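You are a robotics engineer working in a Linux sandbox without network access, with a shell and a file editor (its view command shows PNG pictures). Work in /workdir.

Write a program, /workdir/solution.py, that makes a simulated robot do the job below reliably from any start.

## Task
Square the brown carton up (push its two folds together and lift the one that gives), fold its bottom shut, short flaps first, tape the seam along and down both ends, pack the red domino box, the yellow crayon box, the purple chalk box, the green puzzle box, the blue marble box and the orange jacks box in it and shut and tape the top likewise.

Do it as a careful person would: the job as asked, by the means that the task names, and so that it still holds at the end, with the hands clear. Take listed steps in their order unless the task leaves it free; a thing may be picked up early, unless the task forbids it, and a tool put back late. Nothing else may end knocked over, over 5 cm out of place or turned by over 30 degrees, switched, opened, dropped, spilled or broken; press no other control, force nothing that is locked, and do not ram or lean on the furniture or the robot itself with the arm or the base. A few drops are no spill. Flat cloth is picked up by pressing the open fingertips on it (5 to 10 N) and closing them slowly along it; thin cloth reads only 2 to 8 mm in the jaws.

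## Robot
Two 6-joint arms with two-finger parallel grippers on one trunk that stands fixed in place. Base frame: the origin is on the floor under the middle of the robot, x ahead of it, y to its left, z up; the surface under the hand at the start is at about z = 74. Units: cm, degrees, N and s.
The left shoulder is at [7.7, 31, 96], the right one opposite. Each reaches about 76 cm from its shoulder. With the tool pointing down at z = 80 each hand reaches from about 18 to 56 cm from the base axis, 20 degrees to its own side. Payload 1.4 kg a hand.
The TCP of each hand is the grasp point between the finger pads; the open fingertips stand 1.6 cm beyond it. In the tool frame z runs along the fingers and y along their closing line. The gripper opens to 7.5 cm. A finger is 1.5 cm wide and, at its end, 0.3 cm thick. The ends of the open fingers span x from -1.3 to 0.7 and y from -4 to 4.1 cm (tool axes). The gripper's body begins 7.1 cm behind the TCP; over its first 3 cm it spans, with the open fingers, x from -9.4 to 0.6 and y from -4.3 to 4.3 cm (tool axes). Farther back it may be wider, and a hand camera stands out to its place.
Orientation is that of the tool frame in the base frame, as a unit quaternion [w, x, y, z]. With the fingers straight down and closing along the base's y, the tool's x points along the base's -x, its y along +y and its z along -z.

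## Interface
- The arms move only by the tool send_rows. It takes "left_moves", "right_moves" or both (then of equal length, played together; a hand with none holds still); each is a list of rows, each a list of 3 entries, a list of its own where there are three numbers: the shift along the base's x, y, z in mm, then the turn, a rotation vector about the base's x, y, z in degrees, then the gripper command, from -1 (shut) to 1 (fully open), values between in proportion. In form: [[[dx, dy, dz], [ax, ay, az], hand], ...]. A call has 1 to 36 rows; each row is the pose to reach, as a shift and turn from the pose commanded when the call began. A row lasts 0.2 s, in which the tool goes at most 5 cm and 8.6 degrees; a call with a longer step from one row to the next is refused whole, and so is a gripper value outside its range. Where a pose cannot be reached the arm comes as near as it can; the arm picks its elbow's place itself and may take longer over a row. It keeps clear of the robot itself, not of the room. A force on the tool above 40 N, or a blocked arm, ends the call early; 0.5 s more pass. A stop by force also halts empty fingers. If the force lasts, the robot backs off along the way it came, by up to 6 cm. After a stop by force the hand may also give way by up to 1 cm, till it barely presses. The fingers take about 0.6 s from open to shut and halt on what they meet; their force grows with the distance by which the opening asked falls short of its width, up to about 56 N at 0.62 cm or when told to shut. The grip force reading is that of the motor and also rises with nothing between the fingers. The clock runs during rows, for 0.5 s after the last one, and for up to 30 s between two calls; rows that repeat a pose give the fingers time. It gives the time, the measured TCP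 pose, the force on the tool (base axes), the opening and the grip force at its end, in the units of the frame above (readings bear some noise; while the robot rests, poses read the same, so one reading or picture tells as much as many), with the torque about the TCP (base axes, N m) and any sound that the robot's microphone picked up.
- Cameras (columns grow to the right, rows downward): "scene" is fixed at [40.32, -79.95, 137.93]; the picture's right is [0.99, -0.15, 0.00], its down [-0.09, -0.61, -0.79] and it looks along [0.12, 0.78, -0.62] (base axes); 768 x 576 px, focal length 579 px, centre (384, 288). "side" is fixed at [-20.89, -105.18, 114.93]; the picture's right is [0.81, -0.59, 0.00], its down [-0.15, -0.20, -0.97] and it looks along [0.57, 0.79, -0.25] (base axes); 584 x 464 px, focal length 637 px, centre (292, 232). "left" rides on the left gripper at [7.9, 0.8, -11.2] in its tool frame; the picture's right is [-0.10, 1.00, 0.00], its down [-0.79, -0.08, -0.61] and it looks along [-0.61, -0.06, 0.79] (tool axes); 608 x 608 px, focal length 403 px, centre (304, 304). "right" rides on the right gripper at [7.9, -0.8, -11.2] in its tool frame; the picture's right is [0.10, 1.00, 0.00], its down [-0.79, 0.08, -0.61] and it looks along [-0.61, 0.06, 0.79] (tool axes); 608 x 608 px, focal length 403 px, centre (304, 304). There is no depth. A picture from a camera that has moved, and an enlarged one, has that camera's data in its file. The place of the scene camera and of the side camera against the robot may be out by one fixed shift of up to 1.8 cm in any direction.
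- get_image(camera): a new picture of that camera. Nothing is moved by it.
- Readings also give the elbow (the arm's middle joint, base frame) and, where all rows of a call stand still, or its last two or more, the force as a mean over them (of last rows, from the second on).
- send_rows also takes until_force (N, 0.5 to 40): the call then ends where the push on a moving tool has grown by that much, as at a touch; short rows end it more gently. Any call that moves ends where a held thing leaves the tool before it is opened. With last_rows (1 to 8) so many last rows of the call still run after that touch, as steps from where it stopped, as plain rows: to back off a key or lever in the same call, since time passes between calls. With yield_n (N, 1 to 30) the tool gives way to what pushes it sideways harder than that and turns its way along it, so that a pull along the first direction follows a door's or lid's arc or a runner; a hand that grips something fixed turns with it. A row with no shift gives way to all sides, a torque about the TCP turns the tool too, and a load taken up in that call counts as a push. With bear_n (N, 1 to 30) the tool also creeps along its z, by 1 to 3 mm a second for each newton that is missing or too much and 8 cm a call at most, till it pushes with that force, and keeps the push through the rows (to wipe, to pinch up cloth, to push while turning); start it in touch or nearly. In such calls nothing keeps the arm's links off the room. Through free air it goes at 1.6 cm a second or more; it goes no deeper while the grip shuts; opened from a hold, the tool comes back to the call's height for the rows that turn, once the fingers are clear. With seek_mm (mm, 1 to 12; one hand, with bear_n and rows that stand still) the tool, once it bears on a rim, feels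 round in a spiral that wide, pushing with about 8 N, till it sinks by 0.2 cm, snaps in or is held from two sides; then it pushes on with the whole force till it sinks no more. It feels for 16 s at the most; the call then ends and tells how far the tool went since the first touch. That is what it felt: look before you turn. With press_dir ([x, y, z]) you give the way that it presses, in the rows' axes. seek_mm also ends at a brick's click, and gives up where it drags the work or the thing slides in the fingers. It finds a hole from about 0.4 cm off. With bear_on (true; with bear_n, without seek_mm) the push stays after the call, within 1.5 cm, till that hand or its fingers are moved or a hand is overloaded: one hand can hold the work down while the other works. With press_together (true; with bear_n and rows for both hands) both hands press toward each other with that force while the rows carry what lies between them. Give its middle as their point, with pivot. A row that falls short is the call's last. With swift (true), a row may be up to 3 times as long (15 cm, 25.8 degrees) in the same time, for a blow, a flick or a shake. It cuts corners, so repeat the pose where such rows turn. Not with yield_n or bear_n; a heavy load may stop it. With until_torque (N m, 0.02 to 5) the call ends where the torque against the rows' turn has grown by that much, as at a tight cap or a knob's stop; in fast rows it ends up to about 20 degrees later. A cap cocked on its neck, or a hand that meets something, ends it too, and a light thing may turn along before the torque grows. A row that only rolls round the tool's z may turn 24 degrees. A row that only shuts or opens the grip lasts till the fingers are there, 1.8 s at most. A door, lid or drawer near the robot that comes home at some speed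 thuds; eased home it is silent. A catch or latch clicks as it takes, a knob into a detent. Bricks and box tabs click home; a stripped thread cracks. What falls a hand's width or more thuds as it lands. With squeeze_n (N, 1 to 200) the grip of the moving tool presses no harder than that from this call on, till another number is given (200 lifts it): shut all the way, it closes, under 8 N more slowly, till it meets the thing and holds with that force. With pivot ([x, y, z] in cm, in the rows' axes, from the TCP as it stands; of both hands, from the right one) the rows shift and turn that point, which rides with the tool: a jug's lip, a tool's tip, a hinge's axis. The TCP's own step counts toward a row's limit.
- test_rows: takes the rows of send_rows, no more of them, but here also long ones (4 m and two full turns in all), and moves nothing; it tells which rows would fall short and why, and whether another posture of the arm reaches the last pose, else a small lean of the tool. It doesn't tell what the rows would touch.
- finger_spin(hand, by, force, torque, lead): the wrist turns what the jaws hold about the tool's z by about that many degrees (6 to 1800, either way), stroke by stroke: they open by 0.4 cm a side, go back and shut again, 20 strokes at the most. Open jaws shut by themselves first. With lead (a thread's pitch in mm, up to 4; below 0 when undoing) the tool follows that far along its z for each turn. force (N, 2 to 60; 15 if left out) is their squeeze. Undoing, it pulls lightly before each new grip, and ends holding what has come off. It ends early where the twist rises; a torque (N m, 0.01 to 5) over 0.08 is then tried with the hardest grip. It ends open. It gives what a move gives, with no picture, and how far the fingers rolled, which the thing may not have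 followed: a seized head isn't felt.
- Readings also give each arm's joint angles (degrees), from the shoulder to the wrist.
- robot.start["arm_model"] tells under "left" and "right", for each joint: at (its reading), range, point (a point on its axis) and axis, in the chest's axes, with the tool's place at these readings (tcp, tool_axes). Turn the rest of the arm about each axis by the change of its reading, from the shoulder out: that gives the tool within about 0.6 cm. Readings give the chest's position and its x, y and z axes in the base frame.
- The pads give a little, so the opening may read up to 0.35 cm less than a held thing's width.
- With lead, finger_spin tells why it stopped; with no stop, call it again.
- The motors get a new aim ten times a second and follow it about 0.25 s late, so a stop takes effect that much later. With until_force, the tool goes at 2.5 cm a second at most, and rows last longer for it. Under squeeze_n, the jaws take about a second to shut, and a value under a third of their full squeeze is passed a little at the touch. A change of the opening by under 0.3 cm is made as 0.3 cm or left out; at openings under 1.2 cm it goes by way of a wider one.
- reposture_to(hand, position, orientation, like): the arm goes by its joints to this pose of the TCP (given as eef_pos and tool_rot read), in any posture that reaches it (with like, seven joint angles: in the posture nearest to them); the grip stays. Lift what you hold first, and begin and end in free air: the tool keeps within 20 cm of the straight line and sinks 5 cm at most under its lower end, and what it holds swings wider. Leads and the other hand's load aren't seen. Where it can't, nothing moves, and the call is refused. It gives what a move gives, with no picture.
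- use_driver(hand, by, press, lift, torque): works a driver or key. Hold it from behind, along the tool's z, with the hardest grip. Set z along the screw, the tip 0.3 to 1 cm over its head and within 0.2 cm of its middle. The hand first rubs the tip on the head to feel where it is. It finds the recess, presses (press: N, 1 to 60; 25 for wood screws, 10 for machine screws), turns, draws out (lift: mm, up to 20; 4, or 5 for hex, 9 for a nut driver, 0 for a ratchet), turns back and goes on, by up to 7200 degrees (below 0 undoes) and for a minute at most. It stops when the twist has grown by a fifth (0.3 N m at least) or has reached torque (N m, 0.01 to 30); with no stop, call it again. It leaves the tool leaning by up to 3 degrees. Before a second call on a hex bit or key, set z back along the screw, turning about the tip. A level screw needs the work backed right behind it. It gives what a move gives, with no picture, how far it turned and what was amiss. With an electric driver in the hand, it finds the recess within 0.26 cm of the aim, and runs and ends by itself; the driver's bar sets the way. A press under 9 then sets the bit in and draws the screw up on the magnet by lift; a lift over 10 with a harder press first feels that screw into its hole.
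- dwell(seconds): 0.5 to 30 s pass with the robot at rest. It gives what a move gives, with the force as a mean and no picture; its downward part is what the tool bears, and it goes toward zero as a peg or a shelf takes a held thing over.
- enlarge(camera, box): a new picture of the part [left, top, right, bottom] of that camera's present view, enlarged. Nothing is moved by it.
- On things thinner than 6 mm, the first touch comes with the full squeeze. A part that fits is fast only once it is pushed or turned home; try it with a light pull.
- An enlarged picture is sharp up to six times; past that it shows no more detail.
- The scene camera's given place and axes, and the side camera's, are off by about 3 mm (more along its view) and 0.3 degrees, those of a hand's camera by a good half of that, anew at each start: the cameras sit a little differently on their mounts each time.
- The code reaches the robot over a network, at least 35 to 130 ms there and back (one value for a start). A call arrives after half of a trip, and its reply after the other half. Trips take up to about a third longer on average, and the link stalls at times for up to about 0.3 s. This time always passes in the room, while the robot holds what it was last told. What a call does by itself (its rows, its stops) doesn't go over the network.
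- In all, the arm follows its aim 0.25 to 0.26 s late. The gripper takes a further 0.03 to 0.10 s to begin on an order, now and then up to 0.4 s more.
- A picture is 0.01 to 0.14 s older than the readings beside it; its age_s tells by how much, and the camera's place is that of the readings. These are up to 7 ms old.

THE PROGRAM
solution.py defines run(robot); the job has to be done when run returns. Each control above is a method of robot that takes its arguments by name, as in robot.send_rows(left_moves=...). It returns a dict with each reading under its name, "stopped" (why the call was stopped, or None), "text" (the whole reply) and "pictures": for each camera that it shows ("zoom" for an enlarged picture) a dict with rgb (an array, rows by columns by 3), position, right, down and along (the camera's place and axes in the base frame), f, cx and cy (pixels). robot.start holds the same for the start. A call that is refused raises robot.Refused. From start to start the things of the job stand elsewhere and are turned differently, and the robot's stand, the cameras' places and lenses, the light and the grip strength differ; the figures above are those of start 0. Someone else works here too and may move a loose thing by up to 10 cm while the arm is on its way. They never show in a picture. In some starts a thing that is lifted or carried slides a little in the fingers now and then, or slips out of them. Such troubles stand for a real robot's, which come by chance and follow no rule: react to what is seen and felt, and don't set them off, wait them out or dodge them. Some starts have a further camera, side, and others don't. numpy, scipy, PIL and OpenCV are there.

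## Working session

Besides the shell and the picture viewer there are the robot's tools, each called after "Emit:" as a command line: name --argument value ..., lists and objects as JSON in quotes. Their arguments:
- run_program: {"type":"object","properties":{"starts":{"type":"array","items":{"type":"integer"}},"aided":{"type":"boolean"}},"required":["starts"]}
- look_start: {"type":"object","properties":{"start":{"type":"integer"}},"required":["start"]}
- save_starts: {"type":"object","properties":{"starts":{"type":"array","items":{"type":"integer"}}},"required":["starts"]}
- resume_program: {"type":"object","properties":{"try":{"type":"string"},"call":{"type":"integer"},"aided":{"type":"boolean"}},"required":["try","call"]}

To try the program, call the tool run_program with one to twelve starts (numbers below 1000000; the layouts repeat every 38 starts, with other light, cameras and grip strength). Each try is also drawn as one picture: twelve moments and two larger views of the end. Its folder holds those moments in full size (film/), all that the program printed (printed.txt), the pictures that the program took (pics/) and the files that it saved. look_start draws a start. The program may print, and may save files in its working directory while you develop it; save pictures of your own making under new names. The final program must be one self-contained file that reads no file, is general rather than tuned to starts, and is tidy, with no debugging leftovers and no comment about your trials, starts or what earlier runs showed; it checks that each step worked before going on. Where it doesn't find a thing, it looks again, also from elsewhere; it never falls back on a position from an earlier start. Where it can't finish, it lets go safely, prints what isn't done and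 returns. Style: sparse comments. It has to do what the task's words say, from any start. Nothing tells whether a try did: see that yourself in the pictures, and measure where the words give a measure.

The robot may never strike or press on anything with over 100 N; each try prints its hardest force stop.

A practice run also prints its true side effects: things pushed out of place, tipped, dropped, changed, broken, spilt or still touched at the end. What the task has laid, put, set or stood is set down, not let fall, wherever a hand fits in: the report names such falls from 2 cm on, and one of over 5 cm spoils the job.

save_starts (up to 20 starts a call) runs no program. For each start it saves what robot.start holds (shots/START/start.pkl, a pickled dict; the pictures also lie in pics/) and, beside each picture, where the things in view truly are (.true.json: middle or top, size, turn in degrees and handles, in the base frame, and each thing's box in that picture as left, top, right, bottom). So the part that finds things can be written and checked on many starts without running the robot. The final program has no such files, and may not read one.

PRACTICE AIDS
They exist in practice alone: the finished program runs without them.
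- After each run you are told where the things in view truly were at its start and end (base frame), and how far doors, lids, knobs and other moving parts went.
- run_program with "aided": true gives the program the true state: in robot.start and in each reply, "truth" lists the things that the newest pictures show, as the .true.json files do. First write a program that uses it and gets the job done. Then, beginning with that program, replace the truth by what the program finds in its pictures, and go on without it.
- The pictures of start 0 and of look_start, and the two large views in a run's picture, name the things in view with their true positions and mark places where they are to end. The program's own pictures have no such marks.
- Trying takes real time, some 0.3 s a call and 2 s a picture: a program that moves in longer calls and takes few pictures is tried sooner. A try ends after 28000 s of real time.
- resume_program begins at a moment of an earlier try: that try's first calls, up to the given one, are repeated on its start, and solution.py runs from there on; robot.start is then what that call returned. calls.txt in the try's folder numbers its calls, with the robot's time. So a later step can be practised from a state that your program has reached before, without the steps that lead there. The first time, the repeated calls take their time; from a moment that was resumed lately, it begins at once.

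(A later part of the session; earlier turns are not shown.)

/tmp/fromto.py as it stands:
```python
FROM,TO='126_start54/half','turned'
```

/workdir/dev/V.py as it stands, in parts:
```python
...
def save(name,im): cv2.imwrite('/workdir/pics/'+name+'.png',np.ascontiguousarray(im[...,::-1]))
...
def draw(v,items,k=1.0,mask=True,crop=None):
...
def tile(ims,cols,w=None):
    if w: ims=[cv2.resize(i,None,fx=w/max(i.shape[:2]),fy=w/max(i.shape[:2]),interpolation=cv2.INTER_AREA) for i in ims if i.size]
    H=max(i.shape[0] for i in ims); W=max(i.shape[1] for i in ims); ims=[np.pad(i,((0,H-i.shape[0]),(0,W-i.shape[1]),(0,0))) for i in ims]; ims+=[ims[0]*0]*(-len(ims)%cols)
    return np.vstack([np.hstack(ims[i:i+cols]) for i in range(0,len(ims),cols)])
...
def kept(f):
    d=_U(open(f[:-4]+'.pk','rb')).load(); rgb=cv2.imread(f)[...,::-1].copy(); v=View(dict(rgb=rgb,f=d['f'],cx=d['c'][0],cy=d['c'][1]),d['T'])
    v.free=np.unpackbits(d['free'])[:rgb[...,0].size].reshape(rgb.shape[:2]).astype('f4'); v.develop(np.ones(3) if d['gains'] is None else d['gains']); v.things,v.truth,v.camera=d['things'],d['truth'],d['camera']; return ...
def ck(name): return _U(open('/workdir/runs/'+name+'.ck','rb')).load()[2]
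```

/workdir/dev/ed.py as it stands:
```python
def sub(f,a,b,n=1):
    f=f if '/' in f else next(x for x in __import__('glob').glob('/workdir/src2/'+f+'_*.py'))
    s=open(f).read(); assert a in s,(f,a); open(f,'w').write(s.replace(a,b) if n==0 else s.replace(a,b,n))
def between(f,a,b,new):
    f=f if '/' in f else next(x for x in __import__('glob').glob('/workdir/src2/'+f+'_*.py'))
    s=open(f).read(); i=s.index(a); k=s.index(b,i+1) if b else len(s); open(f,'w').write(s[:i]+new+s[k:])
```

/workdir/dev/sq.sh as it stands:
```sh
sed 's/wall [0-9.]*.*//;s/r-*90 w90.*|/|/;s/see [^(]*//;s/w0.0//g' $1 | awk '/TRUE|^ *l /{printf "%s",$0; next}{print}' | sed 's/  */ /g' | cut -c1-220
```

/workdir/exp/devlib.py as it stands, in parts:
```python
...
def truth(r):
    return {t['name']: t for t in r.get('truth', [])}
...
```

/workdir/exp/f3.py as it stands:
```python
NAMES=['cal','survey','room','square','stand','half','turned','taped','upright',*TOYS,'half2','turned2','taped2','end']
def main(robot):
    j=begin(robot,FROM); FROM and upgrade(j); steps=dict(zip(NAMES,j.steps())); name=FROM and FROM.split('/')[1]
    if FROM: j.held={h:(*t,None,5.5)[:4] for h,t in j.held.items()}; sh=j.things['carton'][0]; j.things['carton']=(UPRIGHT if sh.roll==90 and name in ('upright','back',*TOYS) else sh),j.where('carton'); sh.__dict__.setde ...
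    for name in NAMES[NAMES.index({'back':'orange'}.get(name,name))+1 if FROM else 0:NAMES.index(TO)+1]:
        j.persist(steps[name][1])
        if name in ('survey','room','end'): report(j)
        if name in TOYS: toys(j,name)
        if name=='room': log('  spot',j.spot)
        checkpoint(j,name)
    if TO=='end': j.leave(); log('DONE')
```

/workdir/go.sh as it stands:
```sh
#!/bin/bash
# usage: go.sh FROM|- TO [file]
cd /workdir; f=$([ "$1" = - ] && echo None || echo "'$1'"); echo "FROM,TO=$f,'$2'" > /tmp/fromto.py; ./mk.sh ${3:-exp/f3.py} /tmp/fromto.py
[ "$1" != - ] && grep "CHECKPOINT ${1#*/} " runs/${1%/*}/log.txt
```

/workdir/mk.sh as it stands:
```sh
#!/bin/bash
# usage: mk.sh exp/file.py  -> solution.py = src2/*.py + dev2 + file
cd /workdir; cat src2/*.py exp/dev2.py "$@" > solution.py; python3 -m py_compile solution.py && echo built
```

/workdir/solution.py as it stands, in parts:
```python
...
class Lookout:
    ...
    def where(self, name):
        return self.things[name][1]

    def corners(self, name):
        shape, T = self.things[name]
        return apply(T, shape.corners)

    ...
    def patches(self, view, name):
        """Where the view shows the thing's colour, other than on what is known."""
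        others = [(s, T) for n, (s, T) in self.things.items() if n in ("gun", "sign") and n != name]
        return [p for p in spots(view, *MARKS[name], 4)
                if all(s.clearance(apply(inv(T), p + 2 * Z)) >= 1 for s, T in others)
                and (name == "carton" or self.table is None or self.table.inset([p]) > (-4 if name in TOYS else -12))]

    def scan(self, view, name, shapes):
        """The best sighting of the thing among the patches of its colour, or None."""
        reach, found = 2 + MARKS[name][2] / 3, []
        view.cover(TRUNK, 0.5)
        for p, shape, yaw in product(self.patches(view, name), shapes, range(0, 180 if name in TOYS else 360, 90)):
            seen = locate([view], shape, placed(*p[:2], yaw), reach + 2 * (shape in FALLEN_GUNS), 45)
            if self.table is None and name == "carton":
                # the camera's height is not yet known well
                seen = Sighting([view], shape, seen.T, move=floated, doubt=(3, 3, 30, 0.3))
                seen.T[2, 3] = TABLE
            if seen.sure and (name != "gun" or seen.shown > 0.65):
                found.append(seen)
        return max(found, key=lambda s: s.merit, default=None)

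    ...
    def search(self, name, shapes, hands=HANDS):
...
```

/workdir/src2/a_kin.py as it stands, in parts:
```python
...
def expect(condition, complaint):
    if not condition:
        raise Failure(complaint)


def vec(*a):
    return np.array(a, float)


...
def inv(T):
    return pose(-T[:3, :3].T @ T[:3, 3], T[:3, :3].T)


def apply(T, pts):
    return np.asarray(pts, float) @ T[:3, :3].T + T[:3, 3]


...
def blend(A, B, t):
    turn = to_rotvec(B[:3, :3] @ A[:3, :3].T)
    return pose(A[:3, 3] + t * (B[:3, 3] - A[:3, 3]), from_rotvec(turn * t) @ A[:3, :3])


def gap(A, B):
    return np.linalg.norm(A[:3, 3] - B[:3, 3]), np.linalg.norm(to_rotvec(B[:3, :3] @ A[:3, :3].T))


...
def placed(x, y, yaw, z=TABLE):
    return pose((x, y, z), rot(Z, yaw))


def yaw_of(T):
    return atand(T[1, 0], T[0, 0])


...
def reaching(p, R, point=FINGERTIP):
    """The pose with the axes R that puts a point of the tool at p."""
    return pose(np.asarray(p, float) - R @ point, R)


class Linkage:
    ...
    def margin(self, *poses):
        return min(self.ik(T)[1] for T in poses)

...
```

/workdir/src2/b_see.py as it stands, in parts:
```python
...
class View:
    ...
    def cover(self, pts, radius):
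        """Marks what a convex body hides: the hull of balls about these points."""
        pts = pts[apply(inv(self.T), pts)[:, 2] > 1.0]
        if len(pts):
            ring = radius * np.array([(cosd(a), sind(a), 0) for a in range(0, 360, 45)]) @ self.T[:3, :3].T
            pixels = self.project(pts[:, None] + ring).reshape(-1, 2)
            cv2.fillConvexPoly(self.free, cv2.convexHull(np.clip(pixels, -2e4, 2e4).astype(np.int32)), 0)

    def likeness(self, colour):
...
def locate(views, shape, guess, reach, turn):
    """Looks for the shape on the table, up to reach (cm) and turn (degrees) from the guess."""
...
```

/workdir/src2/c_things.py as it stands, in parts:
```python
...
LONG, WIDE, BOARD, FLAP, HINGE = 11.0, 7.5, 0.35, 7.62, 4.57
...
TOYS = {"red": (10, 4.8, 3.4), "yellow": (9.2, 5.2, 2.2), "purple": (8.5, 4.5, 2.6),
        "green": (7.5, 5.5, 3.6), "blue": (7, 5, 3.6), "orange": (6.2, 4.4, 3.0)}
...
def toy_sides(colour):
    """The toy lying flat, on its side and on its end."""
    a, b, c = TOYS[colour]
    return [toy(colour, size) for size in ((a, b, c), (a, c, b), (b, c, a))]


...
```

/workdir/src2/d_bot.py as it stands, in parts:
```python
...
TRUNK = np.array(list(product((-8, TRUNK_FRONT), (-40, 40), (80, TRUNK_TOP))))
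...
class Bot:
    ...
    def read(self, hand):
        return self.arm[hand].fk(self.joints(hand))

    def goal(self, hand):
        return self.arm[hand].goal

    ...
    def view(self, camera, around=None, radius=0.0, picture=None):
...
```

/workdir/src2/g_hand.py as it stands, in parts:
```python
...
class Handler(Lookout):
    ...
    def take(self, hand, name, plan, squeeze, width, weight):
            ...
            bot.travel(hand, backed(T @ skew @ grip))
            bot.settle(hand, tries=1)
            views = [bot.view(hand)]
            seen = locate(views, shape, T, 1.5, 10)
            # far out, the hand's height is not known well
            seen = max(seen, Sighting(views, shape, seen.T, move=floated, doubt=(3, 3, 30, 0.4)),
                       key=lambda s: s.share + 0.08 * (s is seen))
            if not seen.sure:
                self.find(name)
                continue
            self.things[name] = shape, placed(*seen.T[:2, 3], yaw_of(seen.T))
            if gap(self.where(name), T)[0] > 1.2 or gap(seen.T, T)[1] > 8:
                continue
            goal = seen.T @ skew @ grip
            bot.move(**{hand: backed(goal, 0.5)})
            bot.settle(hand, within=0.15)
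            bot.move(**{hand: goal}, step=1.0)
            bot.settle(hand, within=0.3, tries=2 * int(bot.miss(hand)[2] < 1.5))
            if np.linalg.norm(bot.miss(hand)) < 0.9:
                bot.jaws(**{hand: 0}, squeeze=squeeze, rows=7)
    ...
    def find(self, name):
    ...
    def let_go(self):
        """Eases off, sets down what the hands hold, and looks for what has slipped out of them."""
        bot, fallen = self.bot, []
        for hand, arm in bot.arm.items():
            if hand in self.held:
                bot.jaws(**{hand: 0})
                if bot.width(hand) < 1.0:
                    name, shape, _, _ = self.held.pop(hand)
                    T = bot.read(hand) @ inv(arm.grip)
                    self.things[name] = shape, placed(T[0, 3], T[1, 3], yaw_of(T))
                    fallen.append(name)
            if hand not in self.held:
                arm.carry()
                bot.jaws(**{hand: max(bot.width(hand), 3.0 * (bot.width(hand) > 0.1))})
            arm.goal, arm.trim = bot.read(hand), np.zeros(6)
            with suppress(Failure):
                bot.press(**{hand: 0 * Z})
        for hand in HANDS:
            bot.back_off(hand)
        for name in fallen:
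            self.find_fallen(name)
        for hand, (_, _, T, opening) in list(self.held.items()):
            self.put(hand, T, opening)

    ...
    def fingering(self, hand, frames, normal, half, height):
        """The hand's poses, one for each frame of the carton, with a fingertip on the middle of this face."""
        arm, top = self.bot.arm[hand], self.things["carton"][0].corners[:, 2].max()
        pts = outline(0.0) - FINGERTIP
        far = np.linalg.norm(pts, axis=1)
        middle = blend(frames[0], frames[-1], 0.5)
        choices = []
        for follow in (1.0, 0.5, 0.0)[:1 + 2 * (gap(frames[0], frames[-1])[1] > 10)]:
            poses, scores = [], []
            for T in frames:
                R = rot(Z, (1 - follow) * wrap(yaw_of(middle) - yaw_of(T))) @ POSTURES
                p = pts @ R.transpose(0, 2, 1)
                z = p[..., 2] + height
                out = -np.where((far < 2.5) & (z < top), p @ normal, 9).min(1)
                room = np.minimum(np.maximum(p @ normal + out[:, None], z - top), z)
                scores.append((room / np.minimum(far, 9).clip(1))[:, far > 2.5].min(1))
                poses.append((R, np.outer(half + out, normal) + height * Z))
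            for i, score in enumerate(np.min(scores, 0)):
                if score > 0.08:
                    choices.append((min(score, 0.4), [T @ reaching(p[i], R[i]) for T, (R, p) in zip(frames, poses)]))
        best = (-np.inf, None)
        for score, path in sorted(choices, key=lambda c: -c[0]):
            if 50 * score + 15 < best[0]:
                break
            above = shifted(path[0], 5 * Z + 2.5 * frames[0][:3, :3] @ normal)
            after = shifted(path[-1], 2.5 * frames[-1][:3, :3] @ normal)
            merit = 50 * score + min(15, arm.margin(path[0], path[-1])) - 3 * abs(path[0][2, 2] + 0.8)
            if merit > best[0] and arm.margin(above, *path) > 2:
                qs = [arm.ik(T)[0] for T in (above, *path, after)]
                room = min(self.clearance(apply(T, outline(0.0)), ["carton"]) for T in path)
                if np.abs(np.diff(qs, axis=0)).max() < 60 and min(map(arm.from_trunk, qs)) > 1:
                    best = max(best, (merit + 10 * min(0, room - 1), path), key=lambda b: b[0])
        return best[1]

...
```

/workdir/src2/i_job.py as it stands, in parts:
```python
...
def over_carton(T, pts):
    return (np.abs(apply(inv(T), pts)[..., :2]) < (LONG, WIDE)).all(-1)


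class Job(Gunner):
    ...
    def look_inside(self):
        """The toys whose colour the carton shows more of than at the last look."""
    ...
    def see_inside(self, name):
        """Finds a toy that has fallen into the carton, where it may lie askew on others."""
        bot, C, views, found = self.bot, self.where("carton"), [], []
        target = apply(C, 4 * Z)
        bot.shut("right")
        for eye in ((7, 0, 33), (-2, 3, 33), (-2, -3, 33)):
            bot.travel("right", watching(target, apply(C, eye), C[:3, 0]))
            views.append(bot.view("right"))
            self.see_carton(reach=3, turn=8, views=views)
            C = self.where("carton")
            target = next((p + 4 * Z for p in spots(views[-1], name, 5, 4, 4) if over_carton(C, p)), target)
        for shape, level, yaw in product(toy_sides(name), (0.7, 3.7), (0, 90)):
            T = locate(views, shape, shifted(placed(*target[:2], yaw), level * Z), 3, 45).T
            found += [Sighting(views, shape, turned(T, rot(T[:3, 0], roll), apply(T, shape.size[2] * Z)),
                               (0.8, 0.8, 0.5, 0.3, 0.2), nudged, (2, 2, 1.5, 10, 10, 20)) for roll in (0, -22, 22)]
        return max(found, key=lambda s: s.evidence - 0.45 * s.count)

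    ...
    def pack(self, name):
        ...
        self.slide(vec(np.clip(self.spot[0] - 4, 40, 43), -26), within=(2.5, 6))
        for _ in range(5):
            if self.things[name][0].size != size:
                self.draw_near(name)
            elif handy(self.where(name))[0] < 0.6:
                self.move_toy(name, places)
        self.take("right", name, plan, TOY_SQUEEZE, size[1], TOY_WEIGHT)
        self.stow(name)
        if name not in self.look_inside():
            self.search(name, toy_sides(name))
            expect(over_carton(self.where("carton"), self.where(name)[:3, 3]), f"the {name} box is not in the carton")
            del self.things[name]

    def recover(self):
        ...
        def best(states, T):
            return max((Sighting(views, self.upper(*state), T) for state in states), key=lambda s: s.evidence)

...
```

```bash
cd /workdir; cat > dev/fing.py <<'EOF'
exec(open('/workdir/dev/V.py').read())
j=ck('126_start54/half'); j.__class__=Job
def stroke(shape,T,goal,normal):
    j.things['carton']=shape,T
    half = (vec(LONG, WIDE, 0) + BOARD) @ np.abs(normal)
    count = 1 + int(np.ceil(max(gap(T, goal)[1] / 23, gap(T, goal)[0] / 12, 1)))
    frames = [blend(T, goal, t) for t in np.linspace(0, 1, count)]; s=''
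    for h,n in (('left',normal),('right',-normal)):
        p=j.fingering(h,frames,n,half,shape.middle-.7)
        if p is None: s+=' | none'; continue
        d=np.array([U[:3,:3].T@F[:3,:3]@-n for U,F in zip(p,frames)])
        s+=f" | x {' '.join('%.2f'%v for v in d[:,0])} y {d[0,1]:.1f} {d[-1,1]:.1f} m{j.bot.arm[h].margin(*p):.0f}"
    print(f'{T[0,3]:.0f},{yaw_of(T):.0f}->{goal[0,3]:.0f},{yaw_of(goal):.0f}',s)
for k in list(j.things):
    if k not in ('carton',): del j.things[k]
sh=j.things['carton'][0]
for x in (43,46,49):
    stroke(sh,placed(x,-13,-90),placed(x,-13,-44),-X); stroke(sh,placed(x,-13,-46),placed(x,-13,46),Y); stroke(sh,placed(x,-13,44),placed(x,-13,90),X)
    stroke(sh,placed(x+6,-13,90),placed(x,-13,90),X); stroke(sh,placed(x-4,-26,-90),placed(x,-13,-90),-X)
EOF
python3 dev/fing.py
python3 - <<'EOF'
exec(open('/workdir/dev/ed.py').read())
sub('g',"            poses, scores = [], []\n","            poses, scores, slick = [], [], 0\n")
sub('g',"""                poses.append((R, np.outer(half + out, normal) + height * Z))
            for i, score in enumerate(np.min(scores, 0)):
                if score > 0.08:
                    choices.append((min(score, 0.4), [T @ reaching(p[i], R[i]) for T, (R, p) in zip(frames, poses)]))
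""","""                poses.append((R, np.outer(half + out, normal) + height * Z))
                # the finger's edge on the camera's side has next to no friction
                slick += (-R[:, :, 0] @ normal - 0.4).clip(0) / len(frames)
            for i, score in enumerate(np.min(scores, 0)):
                if score > 0.08:
                    path = [T @ reaching(p[i], R[i]) for T, (R, p) in zip(frames, poses)]
                    choices.append((50 * min(score, 0.4) - 70 * slick[i], path))
""")
sub('g',"if 50 * score + 15 < best[0]:","if score + 15 < best[0]:")
sub('g',"merit = 50 * score + min(15,","merit = score + min(15,")
EOF
echo; python3 dev/fing.py
```

```text
43,-90->43,-44  | x -0.11 -0.11 -0.11 y -0.5 -0.5 m24 | x 0.34 0.67 0.89 y 0.6 0.2 m29
43,-46->43,46  | x 0.82 0.69 0.54 0.36 0.16 y -0.4 -0.7 m18 | x 0.34 0.51 0.67 0.80 0.89 y 0.6 0.2 m11
43,44->43,90  | x 0.76 0.66 0.45 y 0.4 -0.2 m26 | x 0.60 0.70 0.69 y 0.5 -0.3 m21
49,90->43,90  | x 0.31 0.31 y -0.6 -0.6 m21 | x 0.86 0.86 y 0.1 0.1 m28
39,-90->43,-90  | x 0.31 0.31 0.31 y -0.6 -0.6 m44 | x 0.90 0.90 0.90 y 0.1 0.1 m42
46,-90->46,-44  | x 0.49 0.31 0.13 y -0.5 -0.7 m15 | x 0.39 0.66 0.82 y 0.3 -0.2 m15
46,-46->46,46  | x 0.48 0.32 0.16 -0.02 -0.19 y -0.7 -0.5 m21 | x 0.34 0.51 0.67 0.80 0.89 y 0.6 0.2 m18
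46,44->46,90  | x 0.76 0.66 0.45 y 0.4 -0.2 m23 | x 0.22 0.22 0.22 y 0.7 0.7 m18
52,90->46,90  | x 0.72 0.72 y -0.3 -0.3 m29 | x 0.86 0.86 y 0.1 0.1 m22
42,-90->46,-90  | x 0.31 0.31 0.31 y -0.6 -0.6 m31 | x 0.90 0.90 0.90 y 0.1 0.1 m41
49,-90->49,-44  | x 0.49 0.31 0.13 y -0.5 -0.7 m17 | x 0.85 0.85 0.85 y -0.3 -0.3 m16
49,-46->49,46  | x 0.98 0.82 0.54 0.16 -0.23 y -0.1 -0.7 m23 | x 0.34 0.51 0.67 0.80 0.89 y 0.6 0.2 m12
49,44->49,90  | x 0.95 0.90 0.82 y 0.2 -0.1 m17 | x 0.50 0.50 0.50 y 0.5 0.5 m19
55,90->49,90  | x 0.72 0.72 y -0.3 -0.3 m30 | x 0.90 0.90 y 0.1 0.1 m42
45,-90->49,-90  | x 0.31 0.31 0.31 y -0.6 -0.6 m16 | x 0.90 0.90 0.90 y 0.1 0.1 m39

43,-90->43,-44  | x -0.11 -0.11 -0.11 y -0.5 -0.5 m24 | x -0.01 0.18 0.36 y 0.7 0.8 m9
43,-46->43,46  | x 0.48 0.32 0.16 -0.02 -0.19 y -0.7 -0.5 m35 | x 0.22 0.39 0.49 0.52 0.47 y 0.8 -0.6 m28
43,44->43,90  | x 0.48 0.16 -0.19 y -0.7 -0.5 m28 | x -0.08 0.11 0.31 y 0.5 0.4 m14
49,90->43,90  | x 0.31 0.31 y -0.6 -0.6 m21 | x 0.22 0.22 y 0.7 0.7 m17
39,-90->43,-90  | x 0.31 0.31 0.31 y -0.6 -0.6 m44 | x 0.33 0.33 0.33 y 0.6 0.6 m27
46,-90->46,-44  | x -0.11 -0.11 -0.11 y -0.5 -0.5 m30 | x -0.28 0.02 0.32 y 0.4 0.8 m20
46,-46->46,46  | x 0.48 0.32 0.16 -0.02 -0.19 y -0.7 -0.5 m21 | x 0.22 0.39 0.49 0.52 0.47 y 0.8 -0.6 m25
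46,44->46,90  | x -0.16 -0.34 -0.47 y -0.8 -0.2 m23 | x 0.22 0.22 0.22 y 0.7 0.7 m18
52,90->46,90  | x 0.37 0.37 y -0.3 -0.3 m22 | x 0.33 0.33 y 0.6 0.6 m30
42,-90->46,-90  | x 0.31 0.31 0.31 y -0.6 -0.6 m31 | x 0.33 0.33 0.33 y 0.6 0.6 m27
49,-90->49,-44  | x -0.11 -0.11 -0.11 y -0.5 -0.5 m29 | x 0.41 0.41 0.41 y 0.8 0.8 m22
49,-46->49,46  | x -0.16 -0.25 -0.34 -0.41 -0.47 y -0.8 -0.2 m16 | x -0.28 -0.13 0.02 0.18 0.32 y 0.4 0.8 m18
49,44->49,90  | x 0.92 0.71 0.39 y -0.4 -0.7 m18 | x 0.22 0.22 0.22 y 0.7 0.7 m17
55,90->49,90  | x 0.16 0.16 y -0.6 -0.6 m52 | x 0.33 0.33 y 0.6 0.6 m30
45,-90->49,-90  | x 0.31 0.31 0.31 y -0.6 -0.6 m16 | x 0.33 0.33 0.33 y 0.6 0.6 m27
```

```bash
cd /workdir; ./go.sh 126_start54/half turned; awk '/CHECKPOINT green/{f=1} /CHECKPOINT blue/{f=0} f' runs/126_start52/log.txt | grep -v "  see " | cut -c1-170 | head -50
```

```text
built
CHECKPOINT half call 369 t 526.3 real 595
CHECKPOINT green call 907 t 1423.0 real 1457
  !! STOP pack:2582>take:1355 stopped in row 5 (right hand): the held thing left the tool; the commanded pose is now the measured one
  !! FAIL pack:2582>take:1355 stopped in row 5 (right hand): the held thing left the tool; the commanded pose is now the measured 
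  found blue  (36.7,-2.7,64) ([39.0, -2.7, 75.8], -150.0, 0)
  found blue  (36.7,-2.7,64) ([39.0, -2.7, 75.8], -150.0, 0)
  found blue  (36.8,-2.6,64) ([39.0, -2.7, 75.8], -150.0, 0)
  found blue  (36.7,-2.7,64) ([39.0, -2.7, 75.8], -150.0, 0)
  found blue  (36.7,-2.7,64) ([39.0, -2.7, 75.8], -150.0, 0)
  found blue  (36.7,-2.7,64) ([39.0, -2.7, 75.8], -150.0, 0)
  !! FAIL take:1327>plan:2570 the blue box has moved
  found blue  (36.8,-2.6,64) ([39.0, -2.7, 75.8], -150.0, 0)
  found blue  (36.8,-2.6,64) ([39.0, -2.7, 75.8], -150.0, 0)
  found blue  (36.8,-2.7,64) ([39.0, -2.7, 75.8], -150.0, 0)
  found blue  (36.8,-2.6,64) ([39.0, -2.7, 75.8], -150.0, 0)
  found blue  (36.8,-2.5,64) ([39.0, -2.7, 75.8], -150.0, 0)
  !! FAIL take:1327>plan:2570 the blue box has moved
  found blue  (36.8,-2.6,64) ([39.0, -2.7, 75.8], -150.0, 0)
  found blue  (36.8,-2.7,64) ([39.0, -2.7, 75.8], -150.0, 0)
  found blue  (36.8,-2.6,64) ([39.0, -2.7, 75.8], -150.0, 0)
  found blue  (36.7,-2.7,64) ([39.0, -2.7, 75.8], -150.0, 0)
  found blue  (36.7,-2.7,64) ([39.0, -2.7, 75.8], -150.0, 0)
  !! FAIL take:1327>plan:2570 the blue box has moved
  found blue  (36.8,-2.6,64) ([39.0, -2.7, 75.8], -150.0, 0)
  found blue  (36.8,-2.6,64) ([39.0, -2.7, 75.8], -150.0, 0)
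  found blue  (36.8,-2.6,64) ([39.0, -2.7, 75.8], -150.0, 0)
  found blue  (36.8,-2.6,64) ([39.0, -2.7, 75.8], -150.0, 0)
  found blue  (36.8,-2.6,64) ([39.0, -2.7, 75.8], -150.0, 0)
  !! FAIL take:1327>plan:2570 the blue box has moved
  found blue  (36.8,-2.5,64) ([39.0, -2.7, 75.8], -150.0, 0)
  found blue  (36.8,-2.7,64) ([39.0, -2.7, 75.8], -150.0, 0)
  found blue  (36.8,-2.6,64) ([39.0, -2.7, 75.8], -150.0, 0)
  found blue  (36.8,-2.6,64) ([39.0, -2.7, 75.8], -150.0, 0)
  found blue  (36.8,-2.6,64) ([39.0, -2.7, 75.8], -150.0, 0)
  !! FAIL take:1327>plan:2570 the blue box has moved
  found blue  (36.8,-2.7,64) ([39.0, -2.7, 75.8], -150.0, 0)
  found blue  (36.7,-2.7,64) ([39.0, -2.7, 75.8], -150.0, 0)
  found blue  (36.7,-2.7,64) ([39.0, -2.7, 75.8], -150.0, 0)
  found blue  (36.7,-2.7,64) ([39.0, -2.7, 75.8], -150.0, 0)
  found blue  (36.8,-2.6,64) ([39.0, -2.7, 75.8], -150.0, 0)
  !! FAIL take:1327>plan:2570 the blue box has moved
  found blue  (36.3,-3.6,64) ([39.0, -2.7, 75.8], -150.0, 0)
  found blue  (36.8,-2.7,64) ([39.0, -2.7, 75.8], -150.0, 0)
  found blue  (36.8,-2.6,64) ([39.0, -2.7, 75.8], -150.0, 0)
  found blue  (36.8,-2.6,64) ([39.0, -2.7, 75.8], -150.0, 0)
  found blue  (36.8,-2.7,64) ([39.0, -2.7, 75.8], -150.0, 0)
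  !! FAIL take:1327>plan:2570 the blue box has moved
  found blue  (36.3,-3.5,64) ([39.0, -2.7, 75.8], -150.0, 0)
  found blue  (39.0,-1.9,30) ([39.0, -2.7, 75.8], -150.0, 0)
  more ['red', 'purple', 'blue'] {'r': 3.5, 'y': -16.0, 'p': 4.3, 'g': -1.3, 'b': 18.6, 'o': 2.1}
  TOY blue [ 0.2 -3.4  4.9] -1 3
```

Emit:
resume_program --try "126_start54" --call 369 --aided true

```text
start 54: the program ran to its end; ended at 642 s after 78 calls; force stops 0; side effects: none; picture: runs/129_start54/film.png
truly, at the start (base frame, cm): brown carton middle [27.4, -19.6, 74.2], turned -81.0 degrees; red domino box middle [30.2, 3.6, 75.7], turned 127.0 degrees; brown carton inside top [23.5, -20.2, 81.8], turned -81.0 degrees; yellow crayon box middle [26.0, 18.4, 75.1], turned -28.0 degrees; purple chalk box middle [56.8, 9.6, 75.3], turned 17.0 degrees; green puzzle box middle [56.1, 28.6, 75.8], turned 104.0 degrees; blue marble box middle [42.8, 15.6, 75.8], turned -76.0 degrees; orange jacks box middle [35.1, 32.0, 75.5], turned 172.0 degrees; brown carton left top flap middle [34.7, -14.9, 74.8], turned to 0.0 degrees (shut 90.0, open 0.0); brown carton front top flap middle [35.7, -18.3, 74.2], turned to 0.0 degrees (shut 90.0, open 0.0); brown carton left wall middle [26.8, -16.1, 74.8], turned to 2.0 degrees (shut 90.0, open 0.0); brown carton back top flap middle [38.0, -33.1, 75.1], turned to 0.0 degrees (shut 90.0, open 0.0); brown carton left bottom flap middle [18.9, -17.4, 74.8], turned to 0.0 degrees (shut 90.0, open 0.0); brown carton back wall middle [29.8, -34.4, 75.1], turned to 178.0 degrees (shut 90.0, open 0.0); brown carton front bottom flap middle [19.1, -20.9, 74.2], turned to 0.0 degrees (shut 90.0, open 0.0); brown carton right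 top flap middle [38.2, -36.6, 74.4], turned to -0.0 degrees (shut 90.0, open 0.0)
truly, at the end (base frame, cm): brown carton middle [51.3, -12.9, 86.1], turned 86.0 degrees; red domino box middle [24.0, 2.2, 75.7], turned -90.0 degrees; brown carton inside top [43.6, -12.4, 90.1], turned 86.0 degrees; yellow crayon box middle [26.0, 18.4, 75.1], turned -28.0 degrees; purple chalk box middle [56.8, 9.6, 75.3], turned 17.0 degrees; green puzzle box middle [56.1, 28.6, 75.8], turned 104.0 degrees; blue marble box middle [42.8, 15.6, 75.8], turned -76.0 degrees; orange jacks box middle [35.1, 32.0, 75.5], turned 172.0 degrees; brown carton left bottom flap middle [43.1, -19.9, 90.3], turned to 89.9 degrees (shut 90.0, open 0.0); brown carton left wall middle [42.9, -23.7, 86.1], turned to 90.6 degrees (shut 90.0, open 0.0); brown carton back bottom flap middle [39.8, -12.4, 90.7], turned to 90.2 degrees (shut 90.0, open 0.0); brown carton back wall middle [36.0, -12.1, 86.1], turned to 89.4 degrees (shut 90.0, open 0.0); brown carton front bottom flap middle [47.5, -12.7, 90.7], turned to 90.2 degrees (shut 90.0, open 0.0); brown carton left top flap middle [42.9, -23.7, 78.1], turned to -0.0 degrees (shut 90.0, open 0.0); brown carton right wall middle [44.3, -1.4, 86.1], turned to 90.6 degrees (shut 90.0, open 0.0); brown carton right bottom flap middle [44.1, -5.2, 90.3], turned to 89.9 degrees (shut 90.0, open 0.0)
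truly, parts that move: brown carton left top flap turns from 90 (shut) to 0 (open) degrees: 0 at the start, 0 to 0 on the way, -0 at the end; brown carton front top flap turns from 90 (shut) to 0 (open) degrees: 0 at the start, -0.5 to 0 on the way, -0.2 at the end; brown carton left wall turns from 90 (shut) to 0 (open) degrees: 2 at the start, 2 to 90.6 on the way, 90.6 at the end; brown carton back top flap turns from 90 (shut) to 0 (open) degrees: 0 at the start, 0 to 6.9 on the way, 6.1 at the end; brown carton left bottom flap turns from 90 (shut) to 0 (open) degrees: 0 at the start, 0 to 90 on the way, 89.9 at the end; brown carton back wall turns from 90 (shut) to 0 (open) degrees: 178 at the start, 89.4 to 178 on the way, 89.4 at the end; brown carton front bottom flap turns from 90 (shut) to 0 (open) degrees: 0 at the start, 0 to 90.3 on the way, 90.2 at the end; brown carton right top flap turns from 90 (shut) to 0 (open) degrees: -0 at the start, -0.1 to -0 on the way, -0.1 at the end
```

```bash
cd /workdir; bash dev/sq.sh runs/129*/log.txt | tail -6; ls runs/126_start52/*.pk | sed 's/.*\///' | awk '/search|take/' | awk 'NR>0' | sed -n '1,200p' | tr '\n' ' ' | cut -c1-1500; sed -n '/^def locate/,/^def spots/p;/^class Sighting/,/^def /p' src2/b_see.py
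```

```text
 (43.0,-13.0,-44)->(44.0,-12.0,-49) | [38.1, -16.7, 86.1] yaw -49.0 tilt 90 
 (43.0,-13.0,46)->(42.9,-12.9,42) | [48.0, -18.2, 86.1] yaw 42.0 tilt 90 
 (43.0,-13.0,90)->(43.6,-12.9,86) | [51.3, -12.9, 86.1] yaw 86.0 tilt 90 
CHECKPOINT turned call 447 t 642.3 real 101
s001_search_scene.pk s039_take_right.pk s053_take_right.pk s079_take_right.pk s108_take_left.pk s109_search_scene.pk s111_take_left.pk s112_take_right.pk s118_take_left.pk s119_take_right.pk s125_take_left.pk s126_take_right.pk s132_search_scene.pk s133_search_scene.pk s134_search_left.pk s135_search_left.pk s136_search_left.pk s137_search_left.pk s138_search_left.pk s139_search_left.pk s140_search_left.pk s141_search_left.pk s142_search_left.pk s143_search_left.pk s144_search_right.pk s145_search_right.pk s146_search_right.pk s147_search_right.pk s148_search_right.pk s149_search_right.pk s150_search_right.pk s151_search_right.pk s152_search_right.pk s153_search_right.pk s154_search_right.pk s158_take_left.pk s159_take_right.pk s165_take_left.pk s166_take_right.pk s167_search_scene.pk s170_search_scene.pk s171_search_scene.pk s172_search_scene.pk s173_search_scene.pk s174_search_scene.pk s178_search_scene.pk s179_search_scene.pk s180_search_scene.pk s181_search_scene.pk s182_search_scene.pk s186_search_scene.pk s187_search_scene.pk s188_search_scene.pk s189_search_scene.pk s190_search_scene.pk s194_search_scene.pk s195_search_scene.pk s196_search_scene.pk s197_search_scene.pk s198_search_scene.pk s202_search_scene.pk s203_search_scene.pk s204_search_scene.pk s205_search_scene.pk s206_search_scene.pk s210_search_scene.pk s211_search_scene.pk s212_search_scene.pk s213_search_scene.pk s214_search_scene.pk s218_search_scene.pk s219_search_scene.pk s220_search_scene.pk s221_search
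class Sighting:
    """A pose of a shape, with the number of its edge points in sight, the share that fits and its doubt in cm."""

    def __init__(self, views, shape, T, reaches=(0.8, 0.5, 0.3, 0.2), move=slid, doubt=(3.0, 3.0, 30.0)):
        x = np.zeros(len(doubt))
        for reach in reaches:
            pairs = [(v, *v.edges(shape, move(T, x), reach)) for v in views]
            scales = [np.linalg.norm(v.T[:3, 3] - T[:3, 3]) / v.f for v in views]

            def misses(x):
                U = move(T, x)
                return np.concatenate([((v.project(apply(U, p)) - at) * n).sum(1) * scale
                                       for (v, p, at, n, _), scale in zip(pairs, scales)])

            x, H = robust_fit(misses, x, reach / 2, np.array(doubt) * 8)
        self.shape, self.T, self.count = shape, move(T, x), sum(pair[4] for pair in pairs)
        self.share = (np.abs(misses(x)) < 0.2).sum() / max(self.count, 1)
        self.doubt = 0.4 * np.sqrt(np.diag(np.linalg.inv(H[:3, :3]))[:2].sum())
        scores = np.array([v.agreement(shape, self.T, np.zeros((1, 3)), 0.35) for v in views])[..., 0]
        self.score, self.shown = scores[:, 0].sum() / max(scores[:, 1].sum(), 0.3), scores[:, 1].max()
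        self.merit, self.evidence = self.score + self.share, self.count * (self.share + self.score / 2 - 0.3)
        found = sum(len(v.edges(shape, self.T, 0.35)[0]) for v in views) / max(self.count, 1)
        self.fair = self.count >= 40 and self.doubt < 0.3 and found + self.score > 0.5
        self.sure = self.fair and self.share > 0.55 and self.score > 0.25


def locate(views, shape, guess, reach, turn):
def locate(views, shape, guess, reach, turn):
    """Looks for the shape on the table, up to reach (cm) and turn (degrees) from the guess."""
    radius = np.linalg.norm(shape.corners[:, :2], axis=1).max()
    step, poses = float(np.clip(reach / 3, 0.5, min(2.0, radius / 4))), [guess]
    while True:
        pace = np.degrees(1.3 * step / radius)
        grid = step * np.arange(-int(reach / step + 0.5), int(reach / step + 0.5) + 1)
        shifts = np.array([(x, y, 0) for x in grid for y in grid])
        ranked = []
        for T in poses:
            for yaw in pace * np.arange(-int(turn / pace + 0.5), int(turn / pace + 0.5) + 1):
                U = slid(T, (0, 0, yaw))
                score = sum(v.agreement(shape, U, shifts, 0.8 * step)[0] for v in views)
                ranked.append((score.max(), shifted(U, shifts[score.argmax()])))
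        ranked.sort(key=lambda r: -r[0])
        poses = []
        for score, T in ranked:
            apart = all(gap(T, U)[0] > 1.5 * step or gap(T, U)[1] > 2.5 * pace for U in poses)
            if apart and len(poses) < 3 and score >= ranked[0][0] - 0.3 * abs(ranked[0][0]):
                poses.append(T)
        if step <= 0.7:
            return max((Sighting(views, shape, T) for T in poses), key=lambda s: s.merit)
        step, reach, turn = step / 2, step, pace


def from_above(view, colour, height=0.0):
    """For each cell of a level over the table: whether the view shows it, and how much it is of the colour."""
    pixels = view.project(CELLS + height * Z)
    free = view.sample(view.free, pixels)
    return free, free * view.sample(view.likeness(colour), pixels)


def spots(view, colour, height, size, count):
```

```bash
cd /workdir; cat > dev/b52.py <<'EOF'
exec(open('/workdir/dev/V.py').read())
j=ck('126_start52/green'); j.__class__=Job
v=kept('runs/126_start52/s170_search_scene.png'); j.things.update(v.things)
print(j.patches(v,'blue')); ims=[]
v.cover(TRUNK,.5)
for p, shape, yaw in product(j.patches(v,'blue'), toy_sides('blue'), (0,90)):
    s=locate([v],shape,placed(*p[:2],yaw),2+4/3,45); print(shape.size,s.T[:2,3],round(yaw_of(s.T)),s.count,'sh %.2f sc %.2f shown %.2f'%(s.share,s.score,s.shown),s.sure,'merit %.2f ev %.0f'%(s.merit,s.evidence))
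    ims.append(draw(v,[(shape,s.T)],4,crop=90))
save('a',tile(ims,3,w=420))
EOF
python3 dev/b52.py
```

```text
[array([36., -4., 74.])]
(7, 5, 3.6) [38.9  -2.27] 29 78 sh 0.56 sc -0.01 shown 1.00 False merit 0.55 ev 20
(7, 5, 3.6) [36.79 -0.95] 64 78 sh 0.51 sc 0.05 shown 1.00 False merit 0.56 ev 19
(7, 3.6, 5) [36.74 -2.68] 64 78 sh 0.60 sc 0.27 shown 1.00 True merit 0.87 ev 34
(7, 3.6, 5) [36.73 -2.68] 64 78 sh 0.62 sc 0.27 shown 1.00 True merit 0.89 ev 35
(5, 3.6, 7) [35.62 -3.38] -26 78 sh 0.49 sc 0.10 shown 1.00 False merit 0.58 ev 18
(5, 3.6, 7) [35.83 -4.52] 64 78 sh 0.69 sc 0.22 shown 1.00 False merit 0.92 ev 39
```

View /workdir/pics/a.png

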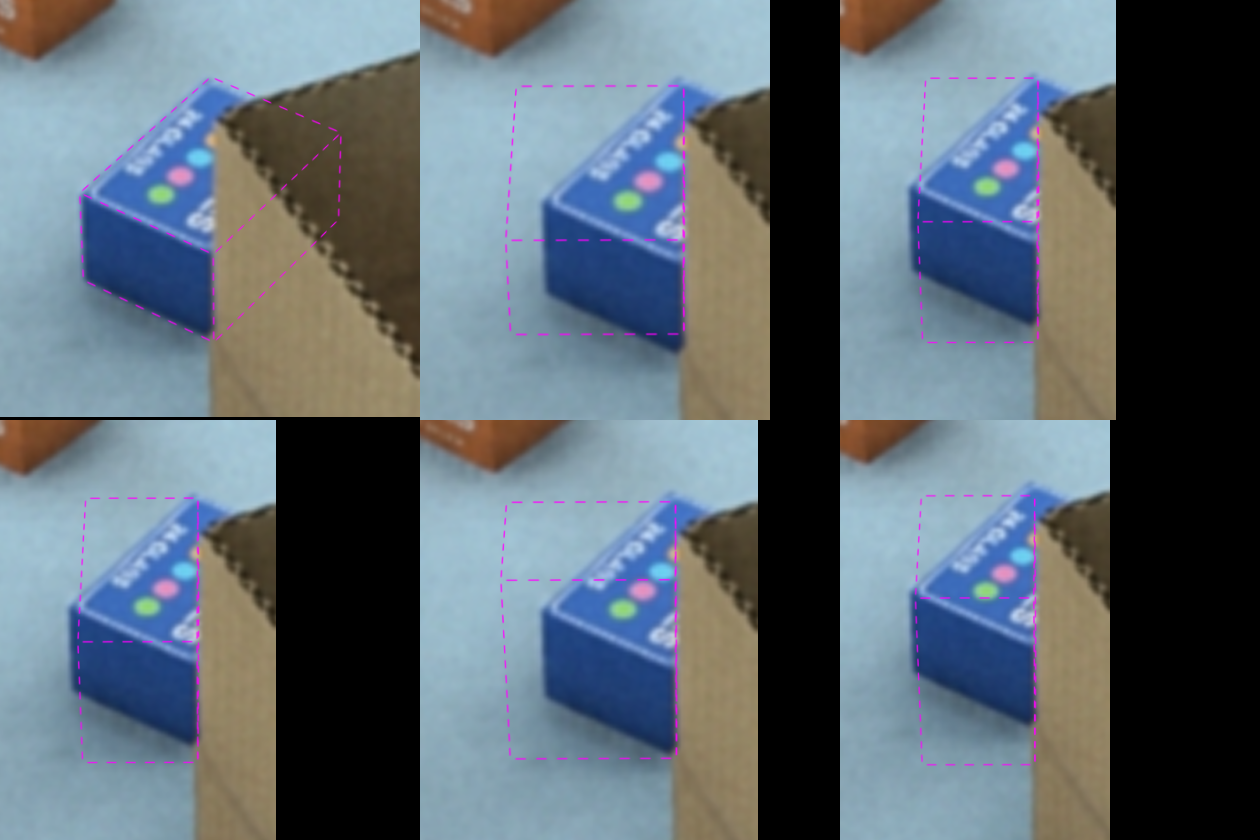

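```bash
cd /workdir; grep -h "more" runs/126_*/log.txt | grep -o "^  more.*" | awk '{print}' | cut -c1-110 | awk 'NR<=18'; cat > dev/c52.py <<'EOF'
exec(open('/workdir/dev/V.py').read())
ims=[]
for s in (51,52):
    fs=sorted(glob.glob(f'runs/126_start{s}/*look_inside_right.png'))[:3]
    for f in fs[1:]:
        v=kept(f); T=v.things['carton'][1]; print(apply(inv(T),v.T[:3,3]))
        ims.append(draw(v,[],1)); ims.append((v.likeness('purple')[...,None]*np.ones(3)*255).astype('u1'))
save('a',tile(ims,4,w=380))
EOF
python3 dev/c52.py; sed -n '/def likeness/,/def edges/p' src2/b_see.py; grep -n "purple" src2/b_see.py
```

```text
  more ['red', 'orange'] {'r': 14.1, 'o': 9.9}
  more ['yellow'] {'r': 2.3, 'y': 13.0, 'o': -2.5}
  more [] {'y': -1.7, 'p': 1.8, 'o': 2.5}
  more ['green'] {'r': 1.2, 'y': 1.4, 'g': 24.4, 'o': -6.7}
  more ['purple', 'blue'] {'y': -11.3, 'p': 3.2, 'g': -1.7, 'b': 19.6}
  more ['orange'] {'r': -12.4, 'p': -2.0, 'g': -6.8, 'o': 23.1}
  more ['red', 'orange'] {'r': 13.7, 'o': 10.2}
  more ['yellow'] {'y': 15.9}
  more [] {'p': 2.8}
  more ['green'] {'r': -3.4, 'y': 2.5, 'g': 23.1, 'o': -5.9}
  more ['red', 'purple', 'blue'] {'r': 3.5, 'y': -16.0, 'p': 4.3, 'g': -1.3, 'b': 18.6, 'o': 2.1}
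  more ['orange'] {'r': -13.0, 'g': -8.1, 'o': 19.5}
  more ['red', 'orange'] {'r': 16.1, 'o': 9.2}
  more ['yellow'] {'y': 12.1, 'o': -1.2}
  more ['purple'] {'p': 4.7}
  more ['green'] {'r': 1.4, 'p': -1.5, 'g': 24.2, 'o': -4.9}
  more ['purple', 'blue'] {'r': -1.8, 'y': -11.6, 'p': 4.7, 'g': -2.0, 'b': 17.7}
  more ['orange'] {'r': -13.0, 'g': -7.6, 'o': 22.4}
[ 7.39  0.77 31.71]
[ 7.52  0.65 31.58]
[ 7.33  0.65 31.91]
[ 7.39  0.55 32.04]
    def likeness(self, colour):
        if colour not in self.maps:
            h, s, v = cv2.split(self.hsv)

            def within(hue, spread, low, high, brightest=2.0):
                return np.minimum.reduce([(spread - np.abs(wrap(h - hue))) / 5, (s - low) / 0.08, (high - s) / 0.08,
                                          (v - 0.08) / 0.06, (brightest - v) / 0.08])

            like = (0.22 - v) / 0.08 if colour == "black" else within(*COLOURS[colour])
            if colour == "card":
                like = np.maximum(like, within(*SHADED_CARD))
            self.maps[colour] = np.clip(like + 0.5, 0, 1).astype(np.float32)
        return self.maps[colour]

    def sample(self, image, pixels):
        uv = np.clip(pixels - 0.5, -9, 9999).astype(np.float32).reshape(-1, pixels.shape[-2], 2)
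        out = np.concatenate([cv2.remap(image, part, None, cv2.INTER_LINEAR)
                              for part in np.array_split(uv, len(uv) // 30000 + 1)])
        return out.reshape(pixels.shape[:-1] + image.shape[2:])

    def agreement(self, shape, T, shifts, blur):
        """For each shift of the shape: how well its edges, taken that coarsely, match, and what share shows."""
        p, _, across, outline, colours = shape.seen_from(apply(inv(T), self.T[:3, 3]))
        inner, outer = (self.project(apply(T, p + s * blur * across) + shifts[:, None]) for s in (-1, 1))
        free = self.sample(self.free, inner) * self.sample(self.free, outer)
        step = ((self.sample(self.lab, inner) - self.sample(self.lab, outer)) ** 2).sum(-1)
        score = 0.6 * (step / (step + 50) - 0.5)
        for colour in set(colours[outline]):
            k, like = outline & (colours == colour), self.likeness(colour)
            within = self.sample(like, inner[:, k])
            score[:, k] += within * (1 - self.sample(like, outer[:, k])) + 0.5 * within - 0.6
        return (score * free).sum(1) / len(p), free.mean(1)

    def edges(self, shape, T, reach):
7:           "yellow": (51, 9, 0.54, 1.1), "purple": (264, 24, 0.3, 1.1), "green": (133, 28, 0.3, 1.1),
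```

View /workdir/pics/a.png

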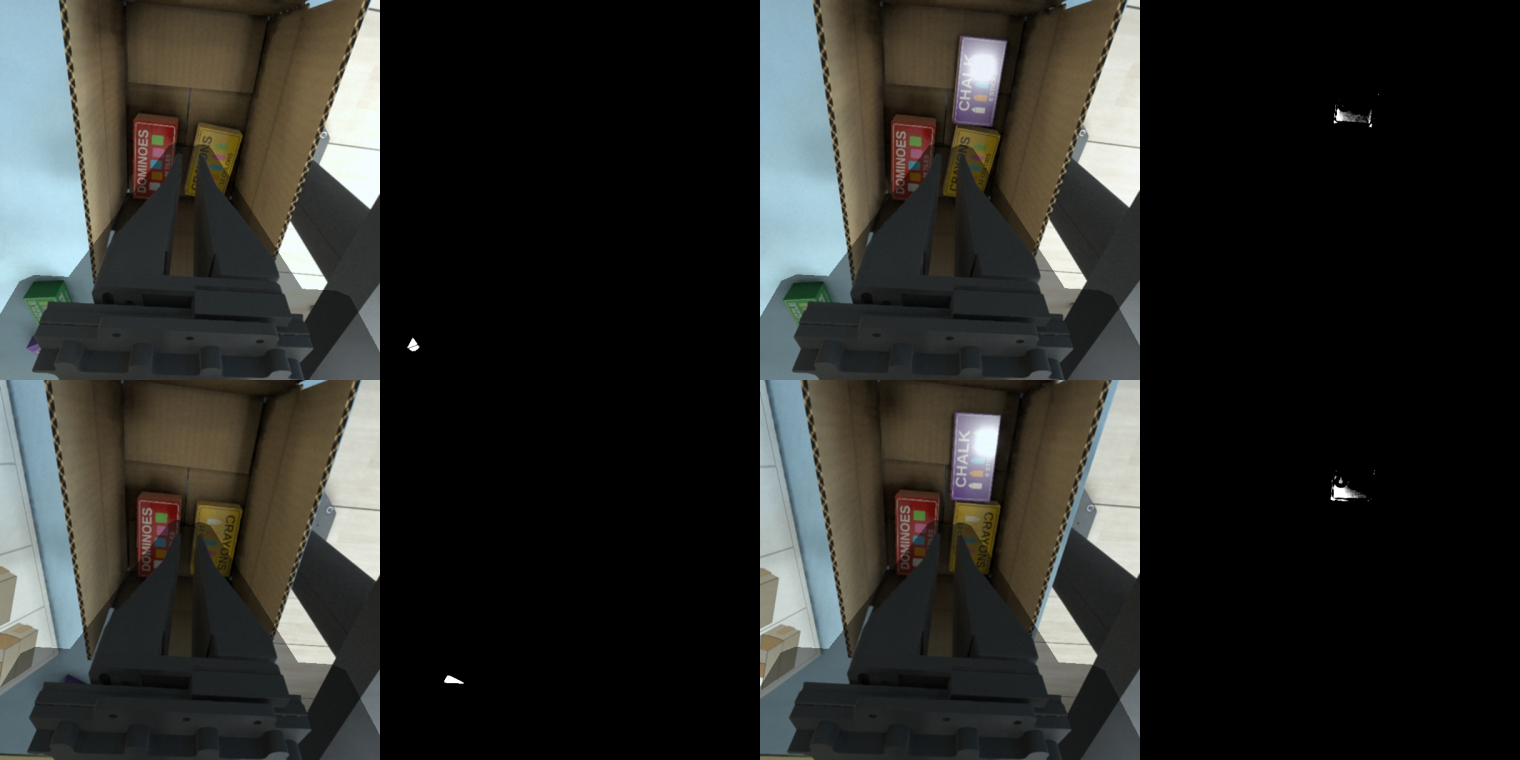

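```bash
cd /workdir; sed -n '/    def cover/,/    def cast/p' src2/b_see.py | head -30
python3 - <<'EOF'
exec(open('/workdir/dev/ed.py').read())
sub('f',"""        view.cover(TRUNK, 0.5)
        for p, shape, yaw in product(self.patches""","""        view.cover(TRUNK, 0.5)
        if name in TOYS and self.things["carton"][0].wall > 8:
            view.cover(self.corners("carton"), 0.5)
        for p, shape, yaw in product(self.patches""")
sub('i',"""            self.find(name)
            if not (near and over_carton(T, self.where(name)[:3, 3])):
                return
""","""            with suppress(Failure):
                return self.find(name)
            expect(near and self.see_inside(name).fair, f"the {name} is not to be found")
""")
sub('i',"""        if name not in self.look_inside():
            self.search(name, toy_sides(name))
            expect(over_carton(self.where("carton"), self.where(name)[:3, 3]), f"the {name} box is not in the carton")
            del self.things[name]
""","""        if name not in self.look_inside() and not self.see_inside(name).fair:
            with suppress(Failure):
                self.search(name, toy_sides(name))
            expect(name not in self.things, f"the {name} box is not in the carton")
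""")
sub('i','"""Finds a toy that has fallen into the carton, where it may lie askew on others."""','"""Finds a toy in the carton, where it may lie askew on others."""')
EOF
cat > dev/b52.py <<'EOF'
exec(open('/workdir/dev/V.py').read())
j=ck('126_start52/green'); j.__class__=Job
v=kept('runs/126_start52/s170_search_scene.png'); j.things.update(v.things)
s=j.scan(v,'blue',toy_sides('blue')); print(s and (s.shape.size,s.T[:2,3],round(yaw_of(s.T)),s.count,s.share,s.score,s.shown))
# all searches for toys beside a standing carton that are on record
for f in sorted(glob.glob('runs/1[12]*/s*_search_*.png'))[::3]:
    v=kept(f)
    if 'carton' not in v.things or v.things['carton'][0].wall<8: continue
    j.things.clear(); j.things.update(v.things); j.table=None
    for name in TOYS:
        t=next((t for k,t in v.truth.items() if k.startswith(name) and k.endswith('box')),None)
        if not t or name not in v.things or np.random.rand()>.25: continue
        s=j.scan(v,name,toy_sides(name))
        if s:
            e=np.linalg.norm(s.T[:2,3]-t['centre'][:2]); bad=e>1.5 or s.shape.size!=TOYS[name]
            print(f[5:40],name,'BAD' if bad else 'ok',s.shape.size,'e%.1f'%e,t['tilt'],s.count,'%.2f %.2f %.2f'%(s.share,s.score,s.shown))
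EOF
timeout 500 python3 dev/b52.py > /tmp/b52.txt; head -1 /tmp/b52.txt; grep -c ok /tmp/b52.txt; grep BAD /tmp/b52.txt | head -20
```

```text
    def cover(self, pts, radius):
        """Marks what a convex body hides: the hull of balls about these points."""
        pts = pts[apply(inv(self.T), pts)[:, 2] > 1.0]
        if len(pts):
            ring = radius * np.array([(cosd(a), sind(a), 0) for a in range(0, 360, 45)]) @ self.T[:3, :3].T
            pixels = self.project(pts[:, None] + ring).reshape(-1, 2)
            cv2.fillConvexPoly(self.free, cv2.convexHull(np.clip(pixels, -2e4, 2e4).astype(np.int32)), 0)

    def likeness(self, colour):
        if colour not in self.maps:
            h, s, v = cv2.split(self.hsv)

            def within(hue, spread, low, high, brightest=2.0):
                return np.minimum.reduce([(spread - np.abs(wrap(h - hue))) / 5, (s - low) / 0.08, (high - s) / 0.08,
                                          (v - 0.08) / 0.06, (brightest - v) / 0.08])

            like = (0.22 - v) / 0.08 if colour == "black" else within(*COLOURS[colour])
            if colour == "card":
                like = np.maximum(like, within(*SHADED_CARD))
            self.maps[colour] = np.clip(like + 0.5, 0, 1).astype(np.float32)
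        return self.maps[colour]

    def sample(self, image, pixels):
        uv = np.clip(pixels - 0.5, -9, 9999).astype(np.float32).reshape(-1, pixels.shape[-2], 2)
        out = np.concatenate([cv2.remap(image, part, None, cv2.INTER_LINEAR)
                              for part in np.array_split(uv, len(uv) // 30000 + 1)])
        return out.reshape(pixels.shape[:-1] + image.shape[2:])

    def agreement(self, shape, T, shifts, blur):
        """For each shift of the shape: how well its edges, taken that coarsely, match, and what share shows."""
None
37
116_start28/s124_search_scene.png purple BAD (8.5, 2.6, 4.5) e0.5 90 78 0.94 0.78 1.00
120_start40/s130_search_scene.png orange BAD (6.2, 4.4, 3.0) e1.9 0 41 0.78 0.52 0.64
```

```bash
cd /workdir; ./go.sh - end
```

```text
built
```

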